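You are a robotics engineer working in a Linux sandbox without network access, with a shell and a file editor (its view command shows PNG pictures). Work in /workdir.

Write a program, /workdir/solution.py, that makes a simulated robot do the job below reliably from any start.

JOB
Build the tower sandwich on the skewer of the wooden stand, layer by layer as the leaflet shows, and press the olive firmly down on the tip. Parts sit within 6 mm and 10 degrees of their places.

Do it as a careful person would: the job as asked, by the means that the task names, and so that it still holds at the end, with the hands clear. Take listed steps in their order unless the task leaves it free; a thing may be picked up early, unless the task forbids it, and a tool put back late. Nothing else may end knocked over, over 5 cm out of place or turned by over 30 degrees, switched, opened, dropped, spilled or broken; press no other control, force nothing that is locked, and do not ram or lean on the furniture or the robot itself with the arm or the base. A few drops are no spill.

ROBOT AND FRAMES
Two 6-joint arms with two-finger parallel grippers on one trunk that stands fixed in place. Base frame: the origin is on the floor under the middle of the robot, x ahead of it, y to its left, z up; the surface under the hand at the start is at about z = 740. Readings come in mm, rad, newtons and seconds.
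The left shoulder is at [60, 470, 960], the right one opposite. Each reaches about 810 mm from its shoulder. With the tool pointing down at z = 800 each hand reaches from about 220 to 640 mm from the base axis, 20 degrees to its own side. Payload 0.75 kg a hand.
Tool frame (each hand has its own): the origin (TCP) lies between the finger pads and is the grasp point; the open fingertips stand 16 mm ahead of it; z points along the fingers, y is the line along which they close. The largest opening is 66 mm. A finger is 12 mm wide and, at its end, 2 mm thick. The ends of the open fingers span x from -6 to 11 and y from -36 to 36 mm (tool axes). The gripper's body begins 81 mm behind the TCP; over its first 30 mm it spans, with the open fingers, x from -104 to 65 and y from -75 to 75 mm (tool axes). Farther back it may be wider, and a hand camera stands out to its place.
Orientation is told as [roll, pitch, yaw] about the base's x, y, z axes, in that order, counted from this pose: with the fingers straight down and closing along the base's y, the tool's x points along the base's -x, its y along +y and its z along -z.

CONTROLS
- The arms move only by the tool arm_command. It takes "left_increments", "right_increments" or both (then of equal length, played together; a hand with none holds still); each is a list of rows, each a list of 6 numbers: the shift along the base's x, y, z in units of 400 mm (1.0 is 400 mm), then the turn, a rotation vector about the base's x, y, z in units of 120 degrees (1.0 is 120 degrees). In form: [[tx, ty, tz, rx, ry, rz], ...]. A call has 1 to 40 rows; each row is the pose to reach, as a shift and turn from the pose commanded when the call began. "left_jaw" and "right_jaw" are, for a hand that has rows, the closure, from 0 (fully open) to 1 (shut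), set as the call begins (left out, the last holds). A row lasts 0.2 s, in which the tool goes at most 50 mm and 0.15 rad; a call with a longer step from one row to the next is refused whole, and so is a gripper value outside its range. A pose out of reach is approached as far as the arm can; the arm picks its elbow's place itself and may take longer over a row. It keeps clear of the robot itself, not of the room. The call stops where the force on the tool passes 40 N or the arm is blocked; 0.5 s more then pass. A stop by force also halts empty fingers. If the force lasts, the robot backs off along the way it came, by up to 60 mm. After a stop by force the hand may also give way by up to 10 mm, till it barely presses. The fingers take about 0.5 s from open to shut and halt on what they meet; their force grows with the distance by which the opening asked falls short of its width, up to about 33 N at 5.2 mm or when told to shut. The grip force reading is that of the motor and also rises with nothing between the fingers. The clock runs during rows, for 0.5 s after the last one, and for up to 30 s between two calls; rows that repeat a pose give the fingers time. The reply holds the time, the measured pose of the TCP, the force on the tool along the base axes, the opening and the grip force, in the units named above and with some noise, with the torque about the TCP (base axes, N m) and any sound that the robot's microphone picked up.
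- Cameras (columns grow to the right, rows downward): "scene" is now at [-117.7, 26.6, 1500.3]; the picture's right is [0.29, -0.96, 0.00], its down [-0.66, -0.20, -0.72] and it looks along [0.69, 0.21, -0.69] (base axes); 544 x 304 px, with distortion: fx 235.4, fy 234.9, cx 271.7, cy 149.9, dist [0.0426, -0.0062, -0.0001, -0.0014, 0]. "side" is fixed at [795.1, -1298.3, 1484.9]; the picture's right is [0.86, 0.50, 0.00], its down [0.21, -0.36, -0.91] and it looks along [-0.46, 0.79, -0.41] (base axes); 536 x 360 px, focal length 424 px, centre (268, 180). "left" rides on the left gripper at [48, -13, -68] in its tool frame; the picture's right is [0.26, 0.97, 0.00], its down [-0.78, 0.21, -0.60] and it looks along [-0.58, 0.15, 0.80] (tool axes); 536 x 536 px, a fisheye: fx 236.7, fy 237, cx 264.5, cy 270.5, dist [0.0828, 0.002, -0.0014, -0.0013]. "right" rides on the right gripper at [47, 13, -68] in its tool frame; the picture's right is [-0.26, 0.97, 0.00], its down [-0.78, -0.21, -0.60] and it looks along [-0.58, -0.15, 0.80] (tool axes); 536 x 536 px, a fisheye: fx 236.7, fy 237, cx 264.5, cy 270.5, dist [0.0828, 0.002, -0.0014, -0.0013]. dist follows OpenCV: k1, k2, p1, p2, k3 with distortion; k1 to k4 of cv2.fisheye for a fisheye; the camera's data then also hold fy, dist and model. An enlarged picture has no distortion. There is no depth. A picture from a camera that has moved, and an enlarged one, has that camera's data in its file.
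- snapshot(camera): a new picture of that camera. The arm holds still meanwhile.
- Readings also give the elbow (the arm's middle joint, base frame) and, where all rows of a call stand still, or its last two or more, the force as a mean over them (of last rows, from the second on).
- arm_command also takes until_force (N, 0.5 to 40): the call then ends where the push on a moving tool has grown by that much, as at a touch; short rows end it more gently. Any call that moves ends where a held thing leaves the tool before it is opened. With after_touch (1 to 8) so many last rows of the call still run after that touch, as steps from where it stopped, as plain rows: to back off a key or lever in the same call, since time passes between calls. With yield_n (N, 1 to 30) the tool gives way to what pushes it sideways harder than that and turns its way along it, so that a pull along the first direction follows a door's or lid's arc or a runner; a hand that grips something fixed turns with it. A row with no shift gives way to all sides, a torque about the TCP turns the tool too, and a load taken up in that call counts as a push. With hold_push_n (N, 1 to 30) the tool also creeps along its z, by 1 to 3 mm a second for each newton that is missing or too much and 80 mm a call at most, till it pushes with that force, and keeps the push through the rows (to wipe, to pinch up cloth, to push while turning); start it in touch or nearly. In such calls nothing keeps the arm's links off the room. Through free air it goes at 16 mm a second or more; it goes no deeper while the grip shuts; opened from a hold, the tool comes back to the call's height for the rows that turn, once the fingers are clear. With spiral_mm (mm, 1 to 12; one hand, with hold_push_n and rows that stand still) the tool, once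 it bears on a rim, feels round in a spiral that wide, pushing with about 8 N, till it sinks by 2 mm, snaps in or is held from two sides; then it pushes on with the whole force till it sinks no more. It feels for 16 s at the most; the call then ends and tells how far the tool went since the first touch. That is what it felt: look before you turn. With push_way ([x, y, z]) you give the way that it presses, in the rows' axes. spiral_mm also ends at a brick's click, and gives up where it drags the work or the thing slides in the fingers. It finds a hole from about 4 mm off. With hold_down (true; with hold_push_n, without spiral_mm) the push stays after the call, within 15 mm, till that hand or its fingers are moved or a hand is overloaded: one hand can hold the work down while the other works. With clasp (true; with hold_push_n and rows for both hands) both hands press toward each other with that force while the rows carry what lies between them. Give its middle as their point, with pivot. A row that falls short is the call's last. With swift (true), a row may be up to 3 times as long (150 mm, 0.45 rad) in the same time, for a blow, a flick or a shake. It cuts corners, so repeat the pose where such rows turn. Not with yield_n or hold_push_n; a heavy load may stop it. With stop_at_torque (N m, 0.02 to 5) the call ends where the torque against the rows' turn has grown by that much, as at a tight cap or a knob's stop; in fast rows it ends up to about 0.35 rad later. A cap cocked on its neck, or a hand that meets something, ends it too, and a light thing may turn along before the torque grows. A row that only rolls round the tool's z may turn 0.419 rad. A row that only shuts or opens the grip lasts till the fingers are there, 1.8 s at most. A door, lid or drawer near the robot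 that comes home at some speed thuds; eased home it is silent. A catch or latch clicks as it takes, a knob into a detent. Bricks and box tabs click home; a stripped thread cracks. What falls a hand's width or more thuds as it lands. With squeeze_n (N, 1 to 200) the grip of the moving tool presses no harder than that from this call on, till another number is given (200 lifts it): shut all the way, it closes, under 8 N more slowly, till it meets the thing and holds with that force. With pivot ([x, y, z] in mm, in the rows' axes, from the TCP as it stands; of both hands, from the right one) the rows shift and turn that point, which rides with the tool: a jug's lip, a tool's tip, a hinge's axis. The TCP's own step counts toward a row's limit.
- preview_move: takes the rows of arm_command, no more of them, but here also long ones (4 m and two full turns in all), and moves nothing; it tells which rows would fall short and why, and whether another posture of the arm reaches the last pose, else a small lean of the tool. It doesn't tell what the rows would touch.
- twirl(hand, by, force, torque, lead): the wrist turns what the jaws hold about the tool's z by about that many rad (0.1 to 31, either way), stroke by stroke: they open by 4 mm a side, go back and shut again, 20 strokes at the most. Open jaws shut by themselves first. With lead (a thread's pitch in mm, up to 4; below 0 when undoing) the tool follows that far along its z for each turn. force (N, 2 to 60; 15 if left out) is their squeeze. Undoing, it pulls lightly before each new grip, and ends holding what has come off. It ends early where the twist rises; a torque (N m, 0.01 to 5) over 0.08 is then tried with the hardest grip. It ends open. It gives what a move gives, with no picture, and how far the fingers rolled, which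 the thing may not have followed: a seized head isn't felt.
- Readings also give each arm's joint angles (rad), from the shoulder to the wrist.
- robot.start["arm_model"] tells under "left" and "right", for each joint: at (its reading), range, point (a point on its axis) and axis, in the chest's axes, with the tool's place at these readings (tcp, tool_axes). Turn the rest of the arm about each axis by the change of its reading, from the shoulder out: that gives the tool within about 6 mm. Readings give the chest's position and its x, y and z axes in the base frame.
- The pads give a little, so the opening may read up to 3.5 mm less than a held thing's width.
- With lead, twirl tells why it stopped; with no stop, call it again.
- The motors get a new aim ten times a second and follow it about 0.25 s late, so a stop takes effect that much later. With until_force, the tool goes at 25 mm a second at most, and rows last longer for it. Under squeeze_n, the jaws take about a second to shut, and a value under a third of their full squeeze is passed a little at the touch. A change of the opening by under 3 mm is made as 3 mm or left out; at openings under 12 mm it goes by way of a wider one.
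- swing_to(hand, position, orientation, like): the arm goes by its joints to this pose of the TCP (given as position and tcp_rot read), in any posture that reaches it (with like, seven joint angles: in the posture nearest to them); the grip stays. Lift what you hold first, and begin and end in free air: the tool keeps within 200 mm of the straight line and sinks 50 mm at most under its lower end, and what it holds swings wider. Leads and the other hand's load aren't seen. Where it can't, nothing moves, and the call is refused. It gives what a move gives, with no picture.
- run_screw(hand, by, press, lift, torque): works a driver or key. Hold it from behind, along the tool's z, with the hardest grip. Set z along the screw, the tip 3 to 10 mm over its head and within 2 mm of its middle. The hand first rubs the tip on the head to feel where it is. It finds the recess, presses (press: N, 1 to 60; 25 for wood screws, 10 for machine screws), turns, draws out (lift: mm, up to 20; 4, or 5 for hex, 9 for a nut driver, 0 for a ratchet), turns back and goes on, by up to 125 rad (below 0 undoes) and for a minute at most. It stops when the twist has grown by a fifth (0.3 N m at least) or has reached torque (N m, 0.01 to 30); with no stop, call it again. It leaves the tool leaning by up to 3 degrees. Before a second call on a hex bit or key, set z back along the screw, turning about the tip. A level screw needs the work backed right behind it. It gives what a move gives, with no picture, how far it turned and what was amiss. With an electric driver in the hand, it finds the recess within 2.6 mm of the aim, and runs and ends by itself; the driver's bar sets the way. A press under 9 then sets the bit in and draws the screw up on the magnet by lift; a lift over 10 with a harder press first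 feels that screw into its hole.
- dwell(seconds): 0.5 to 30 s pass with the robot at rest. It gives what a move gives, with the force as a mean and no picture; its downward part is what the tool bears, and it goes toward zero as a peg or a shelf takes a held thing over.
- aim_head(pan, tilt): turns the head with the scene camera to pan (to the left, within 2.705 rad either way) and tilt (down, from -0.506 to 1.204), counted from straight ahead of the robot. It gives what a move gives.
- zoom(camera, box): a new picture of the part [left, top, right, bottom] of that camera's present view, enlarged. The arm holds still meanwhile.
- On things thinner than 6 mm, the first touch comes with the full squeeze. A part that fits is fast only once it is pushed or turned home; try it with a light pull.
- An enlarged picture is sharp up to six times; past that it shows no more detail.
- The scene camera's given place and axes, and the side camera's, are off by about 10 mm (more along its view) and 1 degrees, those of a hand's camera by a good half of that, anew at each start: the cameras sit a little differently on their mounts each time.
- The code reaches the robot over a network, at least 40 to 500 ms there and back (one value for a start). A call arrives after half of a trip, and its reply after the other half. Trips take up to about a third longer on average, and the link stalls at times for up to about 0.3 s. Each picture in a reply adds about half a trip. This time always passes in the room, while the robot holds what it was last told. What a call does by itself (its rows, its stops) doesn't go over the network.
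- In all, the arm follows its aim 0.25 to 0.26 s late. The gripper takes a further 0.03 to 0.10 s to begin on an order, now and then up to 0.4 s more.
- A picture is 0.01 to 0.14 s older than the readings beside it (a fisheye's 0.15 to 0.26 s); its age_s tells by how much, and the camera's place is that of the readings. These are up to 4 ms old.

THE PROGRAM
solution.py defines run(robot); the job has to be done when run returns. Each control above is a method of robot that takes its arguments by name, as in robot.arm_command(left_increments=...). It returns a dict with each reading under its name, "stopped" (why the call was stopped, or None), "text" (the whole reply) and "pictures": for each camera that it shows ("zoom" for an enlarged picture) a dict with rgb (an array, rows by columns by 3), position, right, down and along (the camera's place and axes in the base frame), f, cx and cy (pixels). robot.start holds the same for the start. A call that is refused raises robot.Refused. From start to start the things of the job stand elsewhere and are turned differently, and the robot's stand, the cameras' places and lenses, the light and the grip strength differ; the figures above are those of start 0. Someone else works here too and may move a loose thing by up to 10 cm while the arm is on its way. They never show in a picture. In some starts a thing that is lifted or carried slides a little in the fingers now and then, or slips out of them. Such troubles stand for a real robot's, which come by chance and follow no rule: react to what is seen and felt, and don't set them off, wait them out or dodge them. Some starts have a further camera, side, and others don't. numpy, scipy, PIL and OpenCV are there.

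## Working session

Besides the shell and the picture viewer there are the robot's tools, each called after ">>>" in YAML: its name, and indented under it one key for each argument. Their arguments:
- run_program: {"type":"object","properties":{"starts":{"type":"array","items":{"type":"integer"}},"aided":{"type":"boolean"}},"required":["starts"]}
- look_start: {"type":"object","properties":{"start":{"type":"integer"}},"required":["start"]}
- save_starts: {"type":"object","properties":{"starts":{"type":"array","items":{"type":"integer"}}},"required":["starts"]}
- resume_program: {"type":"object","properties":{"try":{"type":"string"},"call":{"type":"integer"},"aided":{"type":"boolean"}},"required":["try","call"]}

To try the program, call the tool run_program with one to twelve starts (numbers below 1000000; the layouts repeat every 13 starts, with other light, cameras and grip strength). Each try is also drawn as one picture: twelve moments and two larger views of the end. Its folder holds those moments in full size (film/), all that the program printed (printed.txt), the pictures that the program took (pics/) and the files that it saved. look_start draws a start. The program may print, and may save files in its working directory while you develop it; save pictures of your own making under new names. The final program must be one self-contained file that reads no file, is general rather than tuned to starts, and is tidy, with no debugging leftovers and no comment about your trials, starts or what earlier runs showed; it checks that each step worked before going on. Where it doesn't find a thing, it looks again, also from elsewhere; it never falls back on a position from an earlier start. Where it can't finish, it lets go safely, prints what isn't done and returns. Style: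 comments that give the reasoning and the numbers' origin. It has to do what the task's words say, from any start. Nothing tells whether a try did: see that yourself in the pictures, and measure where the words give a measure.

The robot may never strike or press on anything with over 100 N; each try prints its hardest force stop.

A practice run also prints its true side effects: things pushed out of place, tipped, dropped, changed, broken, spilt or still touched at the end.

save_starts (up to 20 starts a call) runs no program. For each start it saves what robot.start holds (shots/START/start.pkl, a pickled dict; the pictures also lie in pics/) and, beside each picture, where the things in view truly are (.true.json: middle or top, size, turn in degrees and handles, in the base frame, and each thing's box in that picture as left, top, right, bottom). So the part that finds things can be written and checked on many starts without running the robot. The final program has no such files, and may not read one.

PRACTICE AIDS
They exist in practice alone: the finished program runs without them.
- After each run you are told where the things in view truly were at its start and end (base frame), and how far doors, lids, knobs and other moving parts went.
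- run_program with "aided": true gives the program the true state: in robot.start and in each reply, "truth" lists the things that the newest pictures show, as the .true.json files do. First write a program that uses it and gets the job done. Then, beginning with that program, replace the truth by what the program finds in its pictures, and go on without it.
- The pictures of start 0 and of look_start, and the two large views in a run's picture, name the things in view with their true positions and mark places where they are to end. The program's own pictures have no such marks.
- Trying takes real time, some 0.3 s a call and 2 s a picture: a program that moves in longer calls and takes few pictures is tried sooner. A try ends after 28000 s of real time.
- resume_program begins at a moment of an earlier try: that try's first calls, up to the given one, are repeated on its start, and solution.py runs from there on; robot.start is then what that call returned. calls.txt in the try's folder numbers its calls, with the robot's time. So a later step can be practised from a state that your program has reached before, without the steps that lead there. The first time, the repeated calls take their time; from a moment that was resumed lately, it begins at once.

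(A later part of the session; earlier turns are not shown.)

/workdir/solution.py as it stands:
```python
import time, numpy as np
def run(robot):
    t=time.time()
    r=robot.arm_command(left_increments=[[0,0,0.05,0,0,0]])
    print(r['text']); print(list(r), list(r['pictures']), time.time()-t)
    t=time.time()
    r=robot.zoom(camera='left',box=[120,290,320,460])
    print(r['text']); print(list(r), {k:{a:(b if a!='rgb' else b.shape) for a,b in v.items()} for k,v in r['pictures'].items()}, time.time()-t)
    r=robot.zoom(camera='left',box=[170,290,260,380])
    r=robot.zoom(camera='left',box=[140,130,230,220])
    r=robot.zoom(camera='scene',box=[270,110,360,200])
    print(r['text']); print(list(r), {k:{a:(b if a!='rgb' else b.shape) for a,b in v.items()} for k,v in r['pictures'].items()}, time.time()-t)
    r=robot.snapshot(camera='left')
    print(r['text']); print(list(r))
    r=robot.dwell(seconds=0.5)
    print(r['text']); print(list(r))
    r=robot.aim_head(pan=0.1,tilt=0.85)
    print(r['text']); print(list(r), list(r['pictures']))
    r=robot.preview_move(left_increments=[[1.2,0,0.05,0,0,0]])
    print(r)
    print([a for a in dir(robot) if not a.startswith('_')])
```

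```bash
cd /workdir; ls -R runs/002_start0 | head -50; cat runs/002_start0/calls.txt; head -c 5000 runs/002_start0/printed.txt | grep -v "^right_\|^chest"
```

```text
runs/002_start0:
calls.txt
film
film.png
pics
printed.txt
solution.py

runs/002_start0/film:
00_0s.png
01_0s.png
02_0s.png
03_0s.png
04_0s.png
05_0s.png
06_5s.png
07_5s.png
08_5s.png
09_5s.png
10_5s.png
11_5s.png

runs/002_start0/pics:
000_left.json
000_left.png
000_right.json
000_right.png
000_scene.json
000_scene.png
000_side.json
000_side.png
002_zoom.json
002_zoom.png
003_zoom.json
003_zoom.png
004_zoom.json
004_zoom.png
005_zoom.json
005_zoom.png
006_left.json
006_left.png
1 0.9 s arm_command
2 1.1 s zoom
3 1.4 s zoom
4 1.7 s zoom
5 1.9 s zoom
6 2.2 s snapshot
7 3.5 s dwell
8 4.8 s aim_head
9 5.0 s preview_move
clock: 0.9
left_position: [333.2, 119.9, 1056.5]
left_tcp_rot: [0.009, 0.007, 0.0]
left_force: [-7.4, 9.9, -8.2]
left_moment: [-0.34, -0.15, -0.02]
left_width: 66.0
left_gripper_force: 0.1
left_joint angles: [0.908, 0.309, 0.0, 1.166, 0.0, 1.677, 0.908]
left_elbow: [151.1, 353.0, 1228.0]
left joints allow a turn about the tool's z of: [3.84, -2.094]
head pan, tilt: [0.29, 0.764]
['stopped', 'text', 'clock', 'left_position', 'left_tcp_rot', 'left_force', 'left_moment', 'left_width', 'left_gripper_force', 'left_joint angles', 'left_elbow', 'right_position', 'right_tcp_rot', 'right_force', 'right_moment', 'right_width', 'right_gripper_force', 'right_joint angles', 'right_elbow', "left joints allow a turn about the tool's z of", 'chest position', 'chest axes', 'head pan, tilt', 'pictures'] [] 0.41445112228393555
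2.04 times; it has an f, cx and cy of its own
['stopped', 'text', '2.04 times; it has an f, cx and cy of its own', 'pictures'] {'zoom': {'position': array([ 286.9,  106.4, 1126.8]), 'right': array([-0.2557,  0.9667,  0.0102]), 'down': array([0.7793, 0.1999, 0.5939]), 'along': array([ 0.5721,  0.1598, -0.8045]), 'f': 481.9, 'cx': 398.3, 'cy': -13.2, 'age_s': 0.167, 'rgb': (536, 536, 3)}} 0.8936736583709717
3.41 times; it has an f, cx and cy of its own
['stopped', 'text', '3.41 times; it has an f, cx and cy of its own', 'pictures'] {'zoom': {'position': array([-117.7,   26.6, 1500.3]), 'right': array([ 0.2854, -0.9584,  0.    ]), 'down': array([-0.6632, -0.1975, -0.7219]), 'along': array([ 0.6919,  0.206 , -0.692 ]), 'f': 803.0, 'cx': 124.8, 'cy': 136.1, 'age_s': 0.04, 'rgb': (307, 544, 3)}} 2.52921199798584
taken
['stopped', 'text', 'taken', 'pictures']
clock: 3.5
left_position: [333.5, 119.3, 1058.4]
left_tcp_rot: [0.007, 0.005, 0.0]
left_force: [-7.0, 9.6, -6.2]
left_mean force: [-6.96, 9.27, -6.25]
left_moment: [-0.29, -0.17, -0.03]
left_width: 66.0
left_gripper_force: 0.0
left_joint angles: [0.908, 0.309, 0.0, 1.161, 0.0, 1.681, 0.908]
left_elbow: [151.1, 353.0, 1228.0]
head pan, tilt: [0.29, 0.764]
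['stopped', 'text', 'clock', 'left_position', 'left_tcp_rot', 'left_force', 'left_mean force', 'left_moment', 'left_width', 'left_gripper_force', 'left_joint angles', 'left_elbow', 'right_position', 'right_tcp_rot', 'right_force', 'right_mean force', 'right_moment', 'right_width', 'right_gripper_force', 'right_joint angles', 'right_elbow', 'chest position', 'chest axes', 'head pan, tilt', 'pictures']
clock: 4.8
left_position: [333.6, 119.2, 1058.5]
left_tcp_rot: [0.007, 0.005, 0.0]
left_force: [-6.0, 7.8, -5.6]
left_moment: [-0.29, -0.1, -0.02]
left_width: 66.0
left_gripper_force: 0.1
left_joint angles: [0.909, 0.309, 0.0, 1.159, 0.0, 1.681, 0.908]
left_elbow: [151.1, 353.0, 1228.0]
head pan, tilt: [0.099, 0.85]
['stopped', 'text', 'clock', 'left_position', 'left_tcp_rot', 'left_force', 'left_moment', 'left_width', 'left_gripper_force', 'left_joint angles', 'left_elbow', 'right_position', 'right_tcp_rot', 'right_force', 'right_moment', 'right_width', 'right_gripper_force', 'right_joint angles', 'right_elbow', 'chest position', 'chest axes', 'head pan, tilt', 'pictures'] []
{'stopped': None, 'text': 'left hand would fall short: row 1 (row 1: the arm is stretched; short by 368.0 mm and 0.0 rad; no clear posture reaches the last pose from here)', 'left hand would fall short': 'row 1 (row 1: the arm is stretched; short by 368.0 mm and 0.0 rad; no clear posture reaches the last pose from here)', 'pictures': {}}
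['Refused', 'start']
```

View /workdir/runs/002_start0/film.png

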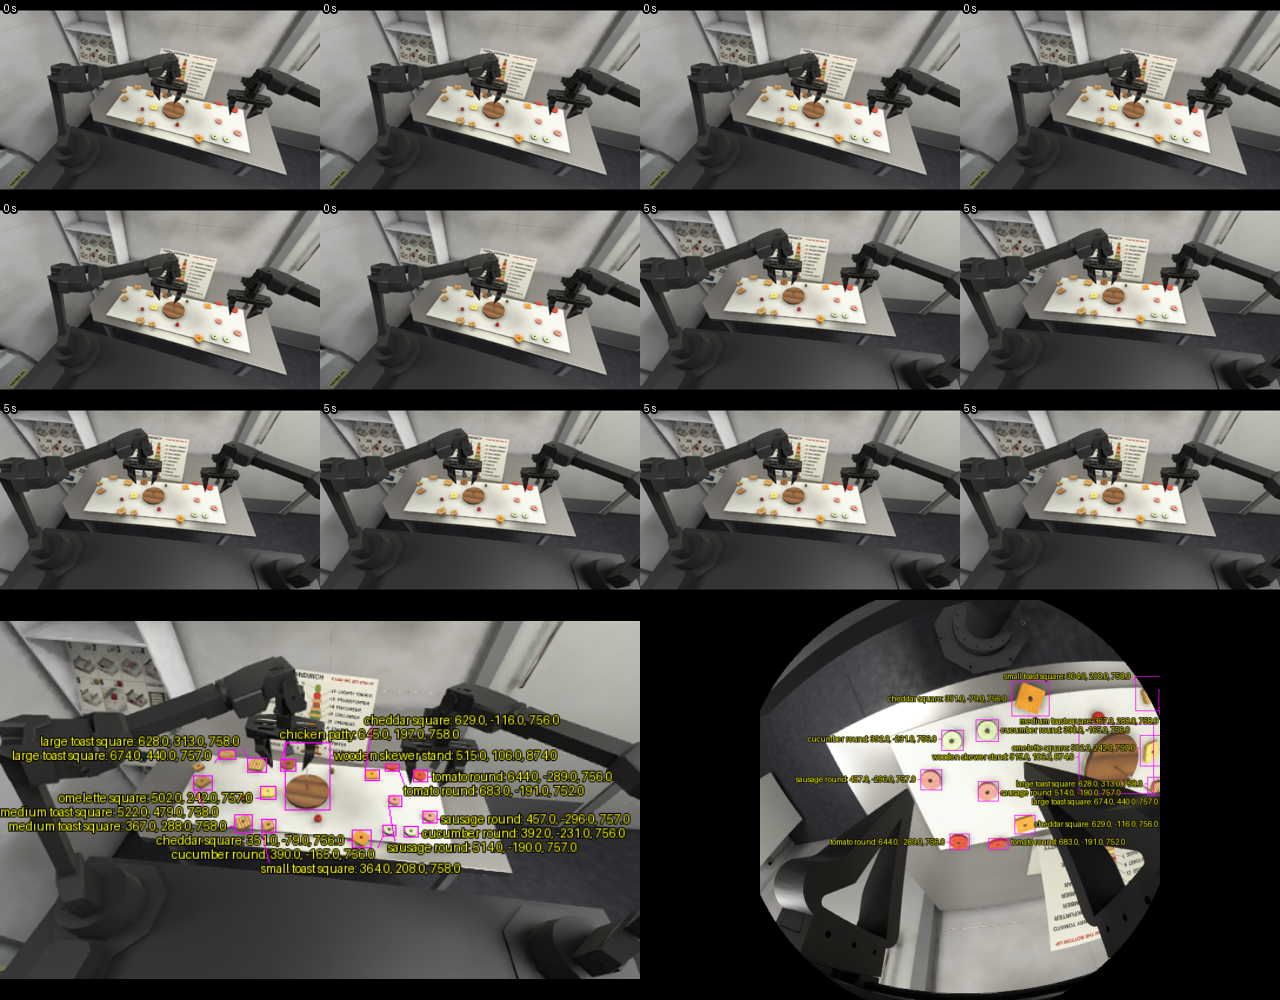

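```bash
cd /workdir; cat > dev/mont.py <<'E'
import sys
from PIL import Image, ImageDraw
import os
def mont(files,out,cols=3,size=536,rot=False):
    n=len(files); rows=(n+cols-1)//cols
    ims=[Image.open(f).convert('RGB') for f in files]
    H=max(int(im.height*size/im.width) for im in ims)
    W=Image.new('RGB',(size*cols,H*rows))
    for i,(f,im) in enumerate(zip(files,ims)):
        im=im.resize((size,int(im.height*size/im.width)),Image.LANCZOS)
        if rot: im=im.rotate(180)
        d=ImageDraw.Draw(im); d.rectangle([0,0,110,12],fill=(0,0,0)); d.text((2,1),os.path.basename(f)[:-4],fill=(255,255,0))
        W.paste(im,((i%cols)*size,(i//cols)*H))
    W.save(out)
if __name__=='__main__':
    a=sys.argv[1:]; cols=3; size=536; rot=False
    while a[0].startswith('-'):
        if a[0]=='-c': cols=int(a[1]); a=a[2:]
        elif a[0]=='-s': size=int(a[1]); a=a[2:]
        elif a[0]=='-r': rot=True; a=a[1:]
    mont(a,'/workdir/dev/out/m.png',cols,size,rot)
E
python3 dev/mont.py -c 2 runs/002_start0/pics/00[2345]_zoom.png; cat runs/002_start0/pics/00[2345]_zoom.json
```

```text
{"position": [286.9, 106.4, 1126.8], "right": [-0.2557, 0.9667, 0.0102], "down": [0.7793, 0.1999, 0.5939], "along": [0.5721, 0.1598, -0.8045], "f": 481.9, "cx": 398.3, "cy": -13.2, "age_s": 0.167}{"position": [286.9, 106.3, 1127.1], "right": [-0.2556, 0.9667, 0.0097], "down": [0.7791, 0.2001, 0.5941], "along": [0.5724, 0.1594, -0.8044], "f": 1252.6, "cx": 556.1, "cy": -103.5, "age_s": 0.172}{"position": [286.9, 106.3, 1127.1], "right": [-0.2556, 0.9667, 0.0096], "down": [0.779, 0.2001, 0.5941], "along": [0.5724, 0.1593, -0.8043], "f": 1094.8, "cx": 691.7, "cy": 772.8, "age_s": 0.166}{"position": [-117.7, 26.6, 1500.3], "right": [0.2854, -0.9584, 0.0], "down": [-0.6632, -0.1975, -0.7219], "along":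 [0.6919, 0.206, -0.692], "f": 803.0, "cx": 124.8, "cy": 136.1, "age_s": 0.04}
```

View /workdir/dev/out/m.png

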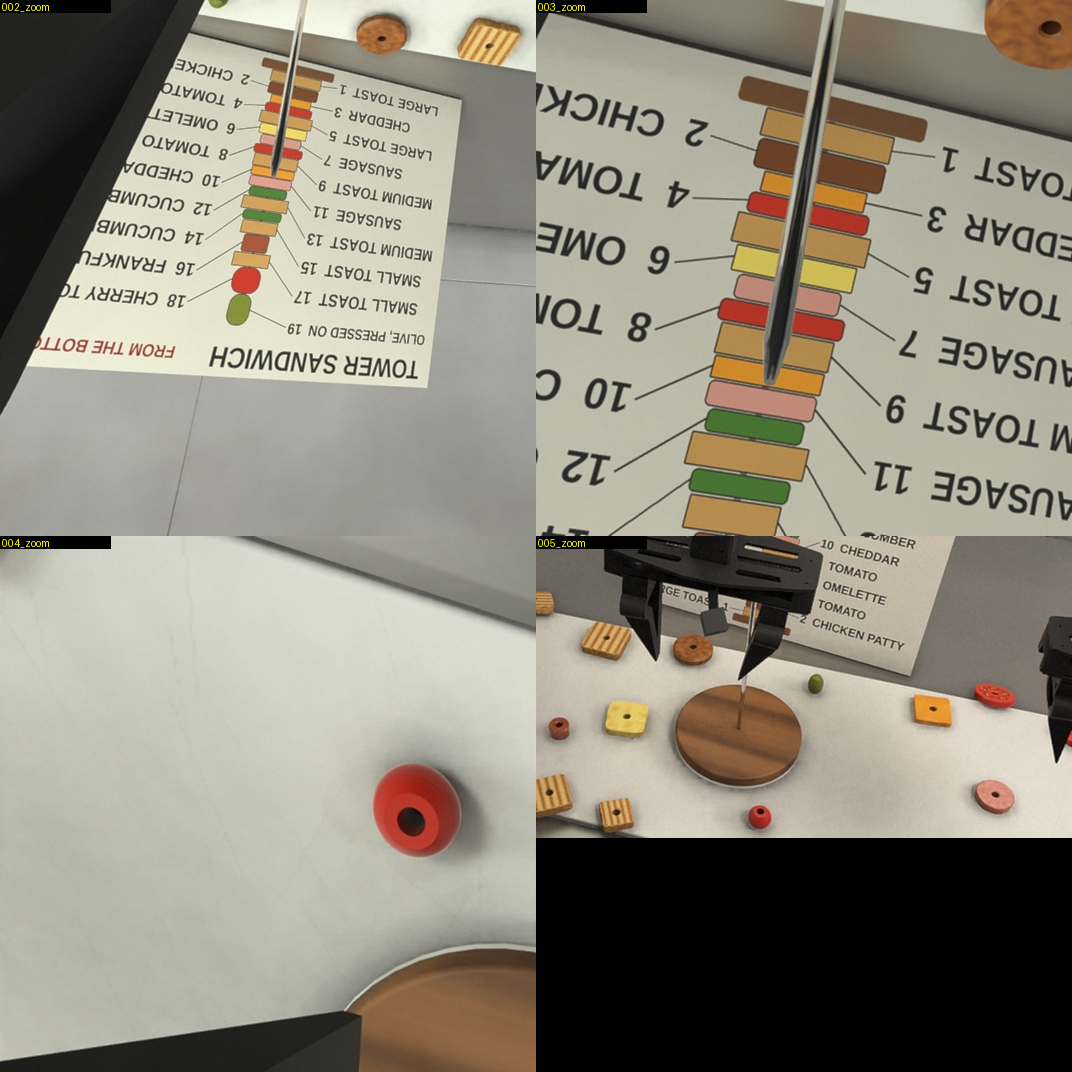

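```bash
cd /workdir; cat > dev/klib.py <<'E'
import numpy as np, pickle, time
from scipy.spatial.transform import Rotation as Rot
DOWN=np.diag([-1.,1,-1])
J=[0,1,3,4,5,6]
def rv(v): return Rot.from_rotvec(v).as_matrix()
def vr(R): return Rot.from_matrix(R).as_rotvec()
def rz(a): return rv([0,0,a])
def ry(a): return rv([0,a,0])
def rx(a): return rv([a,0,0])
def tool(yaw,lean): return rz(yaw)@ry(-lean)@DOWN
class Kin:
    def __init__(s,start,h):
        m=start['arm_model'][h]; c=np.array([0,0,960.])
        s.at=np.array(m['at'])[J]; s.rng=np.array(m['range'])[J]
        s.pt=np.array(m['point'])[J]+c; ax=np.array(m['axis'])[J]; s.ax=ax/np.linalg.norm(ax,axis=1)[:,None]
        s.p0=np.array(m['tcp'])+c; s.R0=Rot.from_matrix(np.array(m['tool_axes']).T).as_matrix()
    def fk(s,q,full=False):
        R=np.eye(3);t=np.zeros(3);A=[];P=[]
        for i in range(6):
            A.append(R@s.ax[i]);P.append(R@s.pt[i]+t)
            Ri=rv(s.ax[i]*(q[i]-s.at[i])); t=t+R@(s.pt[i]-Ri@s.pt[i]); R=R@Ri
        p=R@s.p0+t; R=R@s.R0
        if full:
            A=np.array(A);P=np.array(P); return p,R,np.vstack([np.cross(A,p-P).T,A.T]),P
        return p,R
    def ik(s,p,R,q):
        q=np.array(q,float)
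        for _ in range(60):
            a,B,Jm,_=s.fk(q,True); e=np.r_[p-a,vr(R@B.T)]
            if np.abs(e[:3]).max()<1e-3 and np.abs(e[3:]).max()<1e-6: break
            d=np.linalg.solve(Jm,e); q+=d*min(1,0.3/np.abs(d).max())
        return q
class Bot:
    def __init__(s,robot):
        s.r=robot; s.last=robot.start; s.log=[]; s.pics=[]
        s.kin={h:Kin(robot.start,h) for h in('left','right')}
        s.cmd={h:(np.array(robot.start[h+'_position']),DOWN.copy()) for h in('left','right')}
    def pose(s,h): return np.array(s.last[h+'_position']),Rot.from_euler('xyz',s.last[h+'_tcp_rot']).as_matrix()@DOWN
    def q(s,h): return np.array(s.last[h+'_joint angles'])[J]
    def rec(s,r,kind):
        s.last=r; d={k:v for k,v in r.items() if k not in('pictures',)}; d['cmd']=dict(s.cmd); d['kind']=kind; s.log.append(d)
        if r['stopped']: print('STOPPED',r['stopped'])
    def path(s,h,poses,hold=0,step=40,turn=.12,**kw):
        p0,R0=s.cmd[h]; rows=[]; a,A=p0,R0
        for p,R in poses:
            p=np.array(p,float); w=vr(R@A.T); n=max(1,int(np.ceil(max(np.linalg.norm(p-a)/step,np.linalg.norm(w)/turn))))
            for i in range(1,n+1):
                rows.append(list((a+(p-a)*i/n-p0)/400)+list(vr(rv(w*i/n)@A@R0.T)/np.radians(120)))
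            a,A=p,R
        rows+=[rows[-1]]*hold
        if 'jaw' in kw: kw[h+'_jaw']=kw.pop('jaw')
        r=s.r.arm_command(**{h+'_increments':[[float(x) for x in row] for row in rows]},**kw); s.cmd[h]=(a,A); s.rec(r,'move '+h); return r
    def go(s,h,p,R,**kw): return s.path(h,[(p,R)],**kw)
    def dwell(s,t): r=s.r.dwell(seconds=t); s.rec(r,'dwell'); return r
    def snap(s,c):
        r=s.r.snapshot(camera=c); p=r['pictures'][c]; s.pics.append(dict(cam=c,log=len(s.log)-1,pic=p,truth=r.get('truth'))); return p
    def zoom(s,c,box):
        r=s.r.zoom(camera=c,box=[int(b) for b in box]); p=r['pictures']['zoom']; s.pics.append(dict(cam=c,log=len(s.log)-1,pic=p,truth=r.get('truth'),zoom=box)); return p
    def save(s): pickle.dump(dict(log=s.log,pics=s.pics,start=s.r.start),open('log.pkl','wb'))
E
cat > dev/e1.py <<'E'
def run(robot):
    import os; print(os.getcwd(), os.path.exists('/workdir/dev/klib.py'))
    b=Bot(robot); h='left'
    np.set_printoptions(precision=1,suppress=True,linewidth=200)
    k=b.kin[h]
    def rep(tag):
        qc=k.ik(*b.cmd[h],b.q(h)); qm=k.ik(*b.pose(h),b.q(h))
        print(tag,'t',b.last['clock'],'dp',b.pose(h)[0]-b.cmd[h][0],'q-qc mrad',(qm-qc)*1000,'q',qm*1000,'F',np.array(b.last[h+'_force']))
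    rep('start')
    P=np.array([380,250,1050.]); R=tool(-0.7,0.5)
    b.go(h,P,R); rep('go')
    for i in range(4): b.dwell(.5); rep('dwell')
    b.dwell(5); rep('dwell5')
    q0=k.ik(P,R,b.q(h))
    for j in range(6):
        for d in [3,6,9,12,15,20,25,20,15,10,5,0,-5,-10,-15,-20,0]:
            q=q0.copy(); q[j]+=d/1000*(1 if j<3 else 2)
            b.go(h,*k.fk(q),hold=3); rep(f'j{j} {d}')
    b.save()
E
cat dev/klib.py dev/e1.py > solution.py
```

```text
(no output)
```

>>> run_program:
  starts: [0]

```text
start 0: the program ran to its end; ended at 165 s after 108 calls; force stops 0; side effects: none; picture: runs/003_start0/film.png
truly, at the start (base frame, mm): wooden skewer stand middle [515.0, 106.0, 874.0], turned 87.0 degrees; large toast square middle [628.0, 313.0, 758.0], turned -92.0 degrees; chicken patty middle [645.0, 197.0, 758.0], turned 87.0 degrees; cheddar square middle [351.0, -79.0, 756.0], turned 150.0 degrees; tomato round middle [644.0, -289.0, 756.0], turned -111.0 degrees; large toast square middle [674.0, 440.0, 757.0], turned -151.0 degrees; omelette square middle [502.0, 242.0, 757.0], turned 10.0 degrees; sausage round middle [457.0, -296.0, 757.0], turned 160.0 degrees; tomato round middle [683.0, -191.0, 752.0], turned 71.0 degrees; medium toast square middle [367.0, 288.0, 758.0], turned 124.0 degrees; cheddar square middle [629.0, -116.0, 756.0], turned -83.0 degrees; sausage round middle [514.0, -190.0, 757.0], turned -2.0 degrees; cucumber round middle [392.0, -231.0, 756.0], turned 80.0 degrees; medium toast square middle [522.0, 479.0, 758.0], turned -121.0 degrees; cucumber round middle [390.0, -165.0, 756.0], turned 51.0 degrees; small toast square middle [364.0, 208.0, 758.0], turned 119.0 degrees
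truly, at the end (base frame, mm): wooden skewer stand middle [515.0, 106.0, 874.0], turned 87.0 degrees; large toast square middle [628.0, 313.0, 758.0], turned -92.0 degrees; chicken patty middle [645.0, 197.0, 758.0], turned 87.0 degrees; cheddar square middle [351.0, -79.0, 756.0], turned 150.0 degrees; tomato round middle [644.0, -289.0, 756.0], turned -111.0 degrees; large toast square middle [674.0, 440.0, 757.0], turned -151.0 degrees; omelette square middle [502.0, 242.0, 757.0], turned 10.0 degrees; sausage round middle [457.0, -296.0, 757.0], turned 160.0 degrees; tomato round middle [683.0, -191.0, 752.0], turned 71.0 degrees; medium toast square middle [367.0, 288.0, 758.0], turned 124.0 degrees; cheddar square middle [629.0, -116.0, 756.0], turned -83.0 degrees; sausage round middle [514.0, -190.0, 757.0], turned -2.0 degrees; cucumber round middle [392.0, -231.0, 756.0], turned 80.0 degrees; medium toast square middle [522.0, 479.0, 758.0], turned -121.0 degrees; cucumber round middle [390.0, -165.0, 756.0], turned 51.0 degrees; small toast square middle [364.0, 208.0, 758.0], turned 119.0 degrees
0.4 -0.2]
j5 3 t 140.9 dp [-0.   0.8  3.4] q-qc mrad [ -6.5   0.9 -14.3  10.3  20.9 -16.8] q [ 563.8 -208.2 1901.3   86.8  961.8 -170.7] F [-0.3 -1.3 -0.5]
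j5 6 t 142.4 dp [-0.7  1.5  2.9] q-qc mrad [ -7.9   0.7 -13.9  11.8  25.8 -10.7] q [ 562.5 -208.5 1901.7   88.4  966.7 -158.6] F [ 2.4 -0.4  3.4]
j5 9 t 143.9 dp [-0.8  1.4  2.7] q-qc mrad [ -7.4   0.7 -13.2  11.6  25.1 -16.2] q [ 563.  -208.5 1902.4   88.2  966.  -158.1] F [ 2.  -1.1  2.9]
j5 12 t 145.4 dp [-0.8  1.4  2.7] q-qc mrad [ -5.9   0.4 -12.9   8.   24.6 -12.7] q [ 564.5 -208.8 1902.6   84.6  965.4 -148.6] F [-0.1 -0.3  2.5]
j5 15 t 146.9 dp [-0.7  1.4  2.6] q-qc mrad [ -6.6   0.7 -12.8   9.3  24.2 -13.8] q [ 563.8 -208.4 1902.7   85.9  965.1 -143.7] F [-0.2 -0.5  1.9]
j5 20 t 148.3 dp [-0.7  1.4  2.6] q-qc mrad [ -7.5   0.7 -12.7  11.5  24.1 -15.4] q [ 562.9 -208.5 1902.8   88.1  965.  -135.3] F [ 0.5 -0.9  2. ]
j5 25 t 149.8 dp [-0.7  1.4  2.4] q-qc mrad [ -8.1   0.7 -11.9  13.   23.2 -17. ] q [ 562.3 -208.5 1903.6   89.5  964.1 -126.9] F [ 2.4 -0.8  3.9]
j5 20 t 151.3 dp [-0.8  1.4  2.4] q-qc mrad [ -7.9   0.4 -11.6  12.9  23.2  -6.8] q [ 562.5 -208.8 1903.9   89.4  964.1 -126.7] F [0.6 1.1 0. ]
j5 15 t 152.8 dp [-0.9  1.1  2.5] q-qc mrad [ -6.5  -0.2 -10.9  11.5  21.5 -14.3] q [ 563.9 -209.4 1904.6   88.1  962.3 -144.2] F [-3.8  0.9 -2.6]
j5 10 t 154.3 dp [-0.7  1.1  2.7] q-qc mrad [ -6.8   0.3 -12.   11.7  22.1  -4.6] q [ 563.5 -208.9 1903.5   88.2  963.  -144.5] F [-2.7  0.5 -2.8]
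j5 5 t 155.8 dp [-0.9  0.6  2.8] q-qc mrad [ -5.9   0.8 -13.1  12.7  23.1 -13.8] q [ 564.4 -208.3 1902.5   89.3  963.9 -163.7] F [-2.3 -0.8 -1.2]
j5 0 t 157.3 dp [-0.8  0.6  2.9] q-qc mrad [ -6.1   1.1 -13.6  12.8  23.4  -4. ] q [ 564.3 -208.1 1901.9   89.3  964.3 -163.9] F [-1.6  0.2 -1.1]
j5 -5 t 158.8 dp [-0.6  0.8  2.8] q-qc mrad [ -6.7   1.4 -13.6  12.5  23.2 -10.2] q [ 563.7 -207.8 1901.9   89.   964.1 -180.1] F [ 0.9 -1.   0.8]
j5 -10 t 160.3 dp [-0.6  1.   2.7] q-qc mrad [ -5.7   1.4 -13.6   8.9  23.7  -6.1] q [ 564.7 -207.8 1901.9   85.5  964.6 -186. ] F [ 0.1 -1.2  1.3]
j5 -15 t 161.8 dp [-0.3  1.3  2.7] q-qc mrad [ -5.9   1.5 -13.7   7.   23.4  -1.4] q [ 564.5 -207.7 1901.8   83.6  964.2 -191.3] F [-0.8  1.1  0.3]
j5 -20 t 163.3 dp [-0.3  1.3  2.7] q-qc mrad [ -5.9   1.4 -13.5   7.   23.1  -8.1] q [ 564.5 -207.8 1902.    83.5  964.  -208. ] F [-0.1 -0.5  0. ]
j5 0 t 164.8 dp [-0.7  0.7  2.8] q-qc mrad [ -6.7   1.3 -13.5  13.3  23.3 -14.5] q [ 563.7 -207.9 1902.    89.9  964.2 -174.4] F [0.2 0.1 0.4]
```

```bash
cd /workdir; ls runs/003_start0; head -76 runs/003_start0/printed.txt | sed 's/  */ /g; s/q-qc mrad/e/; s/ q \[[^]]*\]//' | cut -c1-130
```

```text
calls.txt
film
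film.png
log.pkl
pics
printed.txt
solution.py
/workdir/runs/003_start0 True
start t 0.0 dp [0. 0. 0.] e [ 0. 8.6 -12.8 -0. 15.6 -0. ] F [ 0.3 -0.4 0.5]
go t 2.4 dp [ 0.5 -1.8 -3.9] e [ -0.4 24.2 -21. 7. 30.1 -1.8] F [ 9.7 -7.2 3.5]
dwell t 3.6 dp [ 0.6 -1.3 -4.1] e [ -2. 22.1 -17.3 8. 25.6 -2.9] F [ 9.8 -6.6 3.5]
dwell t 4.7 dp [ 0.6 -1.5 -4. ] e [ -1.4 22.4 -17.9 7.6 25.9 -2.2] F [ 8.7 -6.1 2.8]
dwell t 5.9 dp [ 0.6 -1.4 -4. ] e [ -1.7 22.2 -17.7 7.8 25.9 -2.6] F [ 8.7 -6.8 2.6]
dwell t 7.1 dp [ 0.5 -1.3 -4. ] e [ -1.8 21.7 -17.3 7.8 25.9 -2.7] F [ 8.4 -5.3 2.3]
dwell5 t 12.8 dp [ 0.4 -0.9 -3.6] e [ -2.3 19.4 -15.7 7.4 24.5 -1.1] F [ 5.9 -4.7 1. ]
j0 3 t 14.3 dp [ 1. 0.2 -3.4] e [ -5.4 18.9 -15.8 7.4 25.2 -1.1] F [ 6.9 -3. 0. ]
j0 6 t 15.7 dp [ 1. 0.2 -3.2] e [ -8.8 18.2 -15.1 15. 24.3 -9.4] F [ 4.4 -1.5 -3.9]
j0 9 t 17.2 dp [ 0.7 0.1 -2.8] e [ -8.1 17.4 -15.7 15.1 25.7 -9.6] F [ 4.4 -2. -1.3]
j0 12 t 18.7 dp [ 0.7 0.1 -2.6] e [ -7.3 16.4 -15.1 13.2 24.7 -5.2] F [ 3.7 -0.6 -2. ]
j0 15 t 20.2 dp [ 0.7 -0.2 -2.4] e [ -6.5 16.1 -14.8 12.9 22.8 -7.9] F [ 7.8 -5. 2.9]
j0 20 t 21.7 dp [ 0.7 0.5 -2.5] e [ -6.8 15.6 -14.6 10.3 24.7 -6.6] F [ 2.1 -0.9 -4. ]
j0 25 t 23.2 dp [ 0.5 0.3 -2.3] e [ -7.9 15.5 -15.2 14. 25.8 -7. ] F [ 4.8 -1.7 -1.2]
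j0 20 t 24.7 dp [-0.3 -0.8 -2. ] e [ -6.9 14.7 -14.8 20.4 25.3 -20.4] F [ 2.6 -2.2 -1.5]
j0 15 t 26.2 dp [-0.4 -0.8 -1.7] e [ -6.6 14.4 -15.5 19.6 26.2 -18.7] F [ 3.7 -3.6 -0.4]
j0 10 t 27.7 dp [-1. -0.5 -1.9] e [ -5.4 13.8 -15.1 17. 29.1 -17.8] F [-0.2 -0.1 -5.5]
j0 5 t 29.2 dp [-0.4 0.2 -1.7] e [ -8.5 14.6 -16.8 18.6 31.3 -17.9] F [ 3.3 -2.5 0.2]
j0 0 t 30.7 dp [-0.1 -0.9 -1.2] e [ -4.2 12.5 -14. 13.8 21.7 -12.4] F [ 7.6 -5.3 2.9]
j0 -5 t 32.1 dp [-0.4 -1. -1.1] e [ -2.9 12.8 -15.3 12. 24.4 -9.2] F [ 2.5 -3.2 -1.7]
j0 -10 t 33.6 dp [-0.3 -1. -1. ] e [ -3.3 13.1 -16. 12.6 24.9 -14.3] F [ 0.9 -1.8 -2.3]
j0 -15 t 35.1 dp [-0.7 -1.2 -1. ] e [ -1.8 13.5 -16.9 11.3 27.3 -12.2] F [ 0.1 -0.6 -4.3]
j0 -20 t 36.6 dp [-0.8 -1. -0.7] e [ -3.7 11.1 -14.6 15.6 24.9 -12.8] F [ 5.3 -4.1 2. ]
j0 0 t 38.1 dp [ 0.6 1.1 -0.6] e [ -9.1 11.4 -15.6 12.6 26.2 -10.6] F [ 1.9 -0.3 -1.3]
j1 3 t 39.6 dp [0.1 0.8 0.7] e [ -7.8 8.3 -15.8 12.4 26.5 -10.1] F [ 2.4 0.2 -0.3]
j1 6 t 41.2 dp [-0. 0.9 1.7] e [ -7.8 4.7 -14.3 12.9 23.6 -10.5] F [ 4.6 -4.8 5.4]
j1 9 t 42.7 dp [-0.4 1.1 2.7] e [ -7.9 1.4 -13.2 13. 22.9 -10.7] F [ 5.2 -2.8 4.2]
j1 12 t 44.2 dp [-0.7 1.5 3.7] e [ -8.2 -1.1 -13.7 12.7 24.9 -10.7] F [-1.2 2. -2. ]
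j1 15 t 45.7 dp [-1. 1.6 4.8] e [ -8. -4.4 -13.4 12.6 24.8 -10.5] F [-0.3 0.1 1.2]
j1 20 t 47.2 dp [-0.9 1.5 6.4] e [ -7.3 -8.7 -12.1 11.6 20.7 -9.5] F [ 2.4 -1.3 4. ]
j1 25 t 48.7 dp [-1.5 1.2 6.4] e [ -5.4 -8.8 -12.9 10. 23.3 -6.2] F [-4. 4.8 -1.4]
j1 20 t 50.2 dp [-1. 1.1 4.5] e [ -5.8 -3.7 -13. 10.2 23.3 -6.8] F [-2.1 1.4 -0.3]
j1 15 t 51.7 dp [-0.8 0.9 2.5] e [ -5.7 1. -12.7 10.1 23.3 -6.5] F [-2.6 2.6 -2. ]
j1 10 t 53.2 dp [-0.3 0.8 0.6] e [ -6.1 6.1 -12.8 10.4 23.4 -7.1] F [ 3.4 -1.1 2.7]
j1 5 t 54.6 dp [ 0. 0.6 -1.3] e [ -6.3 10.9 -12.9 10.4 23.7 -9. ] F [ 1.5 -0.6 -2.5]
j1 0 t 56.1 dp [ 0.1 0. -3. ] e [ -7.4 16.1 -13.7 15.8 25.1 -11.2] F [ 3.2 -2.3 -1.9]
j1 -5 t 57.6 dp [ 0.6 0.1 -4.7] e [ -5.9 19.3 -12. 10.6 22.4 -7. ] F [ 3.5 -2.2 -1. ]
j1 -10 t 59.1 dp [ 1.1 -0.2 -6.3] e [ -6.1 24.4 -13.4 10.6 23.8 -7.1] F [ 4. -2.2 -4. ]
j1 -15 t 60.6 dp [ 0.9 -0.1 -5.1] e [ -6. 22.4 -15. 10.2 26.2 -4.4] F [ 8.2 -5.4 -0.9]
j1 -20 t 62.1 dp [ 0.6 -0. -4.3] e [ -6.1 20.1 -14.6 11.2 26.3 -4.7] F [ 9. -5.9 2.6]
j1 0 t 63.5 dp [-1.1 1.1 3.4] e [ -6.2 -0.4 -14.2 11.3 26.3 -4.8] F [-2.9 2.8 -3.1]
j2 3 t 65.0 dp [-0.7 0.7 4.4] e [ -6. -0.6 -16.3 11.2 25.6 -4.7] F [ 2.5 -2.5 4.2]
j2 6 t 66.5 dp [-0.4 0.6 5.1] e [ -5.7 -1.1 -17.8 10.3 25.4 -3. ] F [ 2.9 -1.2 4.7]
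j2 9 t 68.0 dp [-0.6 0.3 4. ] e [ -4.9 -1.1 -13.6 10.4 20.4 -3.7] F [ 2.1 -2.2 4.4]
j2 12 t 69.5 dp [-0.4 -0.3 4.9] e [ -5.7 -1.2 -15.6 15.4 20.2 -16.2] F [ 2. -2.3 2.6]
j2 15 t 71.0 dp [-0. 0.5 3.8] e [ -6.7 0.6 -14.9 12. 21.1 -11.1] F [-1.2 -0.4 0.2]
j2 20 t 72.5 dp [-0.1 0.7 3.5] e [ -6.2 -0.5 -12.6 10.1 18.7 -9.9] F [ 2.2 -1.4 2.8]
j2 25 t 73.9 dp [-0.3 -0.1 4.2] e [ -6.8 -0.5 -14.4 16.1 19.4 -12.3] F [ 0.4 -1.1 0.8]
j2 20 t 75.4 dp [-1.3 0.7 2.2] e [ -8.4 0.1 -10.3 18.9 22.1 -15.3] F [-2. 0.9 -2.3]
j2 15 t 76.9 dp [-2.2 1.4 0.4] e [ -8.7 -0.1 -5.4 19.1 22.5 -15.6] F [-0.7 0.1 0.6]
j2 10 t 78.4 dp [-2.2 1.6 0.4] e [ -7.8 -1. -4.4 15.9 20.9 -12.8] F [-3.2 1.1 -3.2]
j2 5 t 79.9 dp [-2.2 1.8 -0.3] e [ -7.8 0.4 -4.3 14.9 22.2 -11.9] F [-4.2 2.4 -5.9]
j2 0 t 81.3 dp [-2. 2.4 0. ] e [-7.4 -0. -5.3 10.3 24. -8.5] F [-1.3 2. -2.1]
j2 -5 t 82.8 dp [-1.5 2.2 1.1] e [-7.8 0.2 -8.8 10.9 25.3 -9.6] F [-2. 2.6 -1.8]
j2 -10 t 84.3 dp [-1.8 2.1 0.7] e [-5.6 0.1 -7.5 7.2 24.5 -4.4] F [-6. 4. -5.3]
j2 -15 t 85.8 dp [-2.1 1.9 0.4] e [-3.6 0. -6.8 4.2 24.5 -0.7] F [-4.5 3.6 -5.3]
j2 -20 t 87.3 dp [-2.8 1.8 -0.9] e [-4.6 0.3 -3.4 9.5 23.5 -3.6] F [-4.8 2.6 -3. ]
j2 0 t 88.8 dp [-0.1 0.1 4.3] e [ -4.9 0.5 -16.2 10.4 21.2 -4.9] F [ 3.1 -1.9 2.9]
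j3 3 t 90.3 dp [0.3 1. 3.9] e [ -5. 0.2 -14.9 4.5 20.2 -5.1] F [ 1.8 -0.3 3.2]
j3 6 t 91.8 dp [-0.1 0.6 3.8] e [ -5.4 0.5 -15.1 8.6 21.4 -6. ] F [ 0.5 -1.2 1.9]
j3 9 t 93.3 dp [0.1 1.3 3.6] e [ -4.7 0.1 -14. 2.8 20.7 -4.6] F [ 2.1 -0.8 1.6]
j3 12 t 94.8 dp [-0.5 0.6 3.5] e [ -3.8 0.9 -14.9 5.9 22.9 -3.7] F [-0.9 -0.9 -0.5]
j3 15 t 96.2 dp [-0.2 1.1 3.5] e [ -9. 0.2 -13.7 14.9 22.4 -12.6] F [ 0.3 -2.6 1.1]
j3 20 t 97.8 dp [0.4 2. 3.5] e [ -7.6 0.5 -14.5 4.8 22.8 -8.6] F [-0.8 1.2 -1.2]
j3 25 t 99.2 dp [-0.2 1.3 3.4] e [ -8. 0.4 -13.9 10.6 22.9 -8.5] F [-3.4 0.8 -2.2]
j3 20 t 100.7 dp [-0.5 0.7 3.4] e [ -7.1 0.2 -13.4 13.4 21.7 -8. ] F [ 1.7 -1.8 4.4]
j3 15 t 102.2 dp [-0. 1.4 3.1] e [ -8.5 0.7 -13.3 11.4 22. -11.1] F [-1.5 2.2 -2.3]
j3 10 t 103.7 dp [-0.7 1.1 2.7] e [ -9.4 0.4 -12. 17.3 22.6 -12.2] F [ 4.3 -2.4 5.4]
j3 5 t 105.2 dp [-0.8 1.4 2.3] e [ -7.6 -0.1 -10.4 12.5 21.6 -7.5] F [ 2.7 -1.8 3.1]
j3 0 t 106.6 dp [-0.4 1.7 2.3] e [ -8.3 0.3 -10.9 11. 21.2 -7.7] F [2.2 0.2 1.3]
j3 -5 t 108.1 dp [-1.2 0.5 2.3] e [ -7.7 0.7 -11.2 18.3 21.9 -15.3] F [ 1.3 -1.1 0.7]
j3 -10 t 109.6 dp [-0.6 1.6 2.1] e [ -8.5 -0.2 -9.6 13.2 20. -15.4] F [1.4 0. 2.8]
j3 -15 t 111.1 dp [-0.8 1.1 2.1] e [ -8.4 0.7 -10.8 16. 21.1 -13.9] F [ 0.4 0.4 -0.1]
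j3 -20 t 112.6 dp [-0.6 1.6 2.2] e [ -8.7 0.4 -10.9 14.2 21.8 -11.8] F [ 0.4 -0.3 -1.4]
j3 0 t 114.0 dp [-0.5 1.8 2. ] e [ -7.9 -0.1 -9.5 9.9 20.1 -14.7] F [-3.5 1. -3.6]
```

```bash
cd /workdir; cat > dev/e2.py <<'E'
def run(robot):
    b=Bot(robot); rng=np.random.default_rng(1)
    np.set_printoptions(precision=1,suppress=True,linewidth=200)
    for h in('left','right'): b.go(h,[b.cmd[h][0][0],b.cmd[h][0][1],1080],DOWN)
    b.go('left',[330,420,1050],tool(-.2,.2)); b.go('right',[330,-420,1050],tool(.2,.2))
    b.r.aim_head(pan=0.1,tilt=0.85)
    for h,sg in(('left',1),('right',-1)):
        k=b.kin[h]; n=0
        while n<26:
            p=np.array([rng.uniform(330,600),rng.uniform(290,480) if sg>0 else rng.uniform(-350,-80),rng.uniform(850,1050)])
            az=np.arctan2(p[1]-470*sg,p[0]-60); yaw=az+rng.uniform(-1,1); lean=rng.uniform(-.3,.7)
            R=tool(yaw,lean)
            if lean>0.3 and p[2]>950: continue
            if p[0]>520 and lean>-0.1 and p[2]<930: continue
            q=k.ik(p,R,b.q(h)); a,B=k.fk(q)
            if np.abs(a-p).max()>.1 or (q<k.rng[:,0]+.1).any() or (q>k.rng[:,1]-.1).any() or q[4]<0.3 or abs(q[3])>1.5 or q[2]>2.8: continue
            n+=1
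            b.go(h,p,R,hold=3); b.dwell(.5); b.snap(h)
        b.go(h,[400,250*sg+80,1000],tool(-.7*sg,.2),hold=3); b.dwell(.5); b.snap(h)
        P,R=b.cmd[h]
        for d in [(3,0,0),(6,0,0),(3,0,0),(0,0,0),(0,3,0),(0,6,0),(0,3,0),(0,0,0),(0,0,-10),(0,0,-20),(0,0,-10),(0,0,0)]:
            b.go(h,P+d,R,hold=3); b.dwell(.5); b.snap(h)
        b.go(h,[330,420*sg,1050],tool(-.2*sg,.2))
    # gripper shape, seen from the other hand
    b.go('left',[400,330,1100],tool(-.3,.5)); b.go('left',[330,130,1100],tool(-1.57,.9))
    b.go('right',[330,-190,1020],tool(0,0),hold=3); b.snap('left')
    b.go('right',[330,-190,1020],tool(1.57,0),hold=3); b.snap('left')
    b.save()
E
cat dev/klib.py dev/e2.py > solution.py
```

```text
(no output)
```

>>> run_program:
  starts: [0]
  aided: true

```text
start 0: the program ran to its end; ended at 328 s after 247 calls; force stops 0; side effects: none; picture: runs/004_start0/film.png
truly, at the start (base frame, mm): wooden skewer stand middle [515.0, 106.0, 874.0], turned 87.0 degrees; large toast square middle [628.0, 313.0, 758.0], turned -92.0 degrees; chicken patty middle [645.0, 197.0, 758.0], turned 87.0 degrees; cheddar square middle [351.0, -79.0, 756.0], turned 150.0 degrees; tomato round middle [644.0, -289.0, 756.0], turned -111.0 degrees; large toast square middle [674.0, 440.0, 757.0], turned -151.0 degrees; omelette square middle [502.0, 242.0, 757.0], turned 10.0 degrees; sausage round middle [457.0, -296.0, 757.0], turned 160.0 degrees; tomato round middle [683.0, -191.0, 752.0], turned 71.0 degrees; medium toast square middle [367.0, 288.0, 758.0], turned 124.0 degrees; cheddar square middle [629.0, -116.0, 756.0], turned -83.0 degrees; sausage round middle [514.0, -190.0, 757.0], turned -2.0 degrees; cucumber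 round middle [392.0, -231.0, 756.0], turned 80.0 degrees; medium toast square middle [522.0, 479.0, 758.0], turned -121.0 degrees; cucumber round middle [390.0, -165.0, 756.0], turned 51.0 degrees; small toast square middle [364.0, 208.0, 758.0], turned 119.0 degrees
truly, at the end (base frame, mm): wooden skewer stand middle [515.0, 106.0, 874.0], turned 87.0 degrees; large toast square middle [628.0, 313.0, 758.0], turned -92.0 degrees; chicken patty middle [645.0, 197.0, 758.0], turned 87.0 degrees; cheddar square middle [351.0, -79.0, 756.0], turned 150.0 degrees; tomato round middle [644.0, -289.0, 756.0], turned -111.0 degrees; large toast square middle [674.0, 440.0, 757.0], turned -151.0 degrees; omelette square middle [502.0, 242.0, 757.0], turned 10.0 degrees; sausage round middle [457.0, -296.0, 757.0], turned 160.0 degrees; tomato round middle [683.0, -191.0, 752.0], turned 71.0 degrees; medium toast square middle [367.0, 288.0, 758.0], turned 124.0 degrees; cheddar square middle [629.0, -116.0, 756.0], turned -83.0 degrees; sausage round middle [514.0, -190.0, 757.0], turned -2.0 degrees; cucumber round middle [392.0, -231.0, 756.0], turned 80.0 degrees; medium toast square middle [522.0, 479.0, 758.0], turned -121.0 degrees; cucumber round middle [390.0, -165.0, 756.0], turned 51.0 degrees; small toast square middle [364.0, 208.0, 758.0], turned 119.0 degrees
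```

```bash
cd /workdir; ls runs/004_start0/pics/*.png | wc -l; f=$(ls runs/004_start0/pics/*_left.png | tail -2); g=$(ls runs/004_start0/pics/*_left.png | sed -n '3p;6p'); k=$(ls runs/004_start0/pics/*_right.png | sed -n '3p;6p'); python3 dev/mont.py -r $f $g $k; ls runs/004_start0/pics | tail -5; python3 -c "
import pickle
d=pickle.load(open('runs/004_start0/log.pkl','rb'))
print(d['pics'][3]['truth'])" | cut -c1-700
```

```text
84
274_right.png
280_left.json
280_left.png
282_left.json
282_left.png
[{'name': 'wooden skewer stand', 'centre': [515.0, 106.0, 874.0], 'size': [150.0, 150.0, 245.0], 'yaw': 87.0, 'tilt': 0, 'foot_top_z': [752.0, 997.0]}, {'name': 'large toast square', 'centre': [628.0, 313.0, 758.0], 'size': [55.0, 55.0, 12.0], 'yaw': -92.0, 'tilt': 0, 'foot_top_z': [752.0, 764.0]}, {'name': 'chicken patty', 'centre': [645.0, 197.0, 758.0], 'size': [54.0, 54.0, 13.0], 'yaw': 87.0, 'tilt': 0, 'foot_top_z': [752.0, 765.0]}, {'name': 'cheddar square', 'centre': [351.0, -79.0, 756.0], 'size': [44.0, 44.0, 9.0], 'yaw': 150.0, 'tilt': 0, 'foot_top_z': [752.0, 761.0]}, {'name': 'tomato round', 'centre': [644.0, -289.0, 756.0], 'size': [50.0, 50.0, 9.0], 'yaw': -111.0, 'tilt': 0, 'fo
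```

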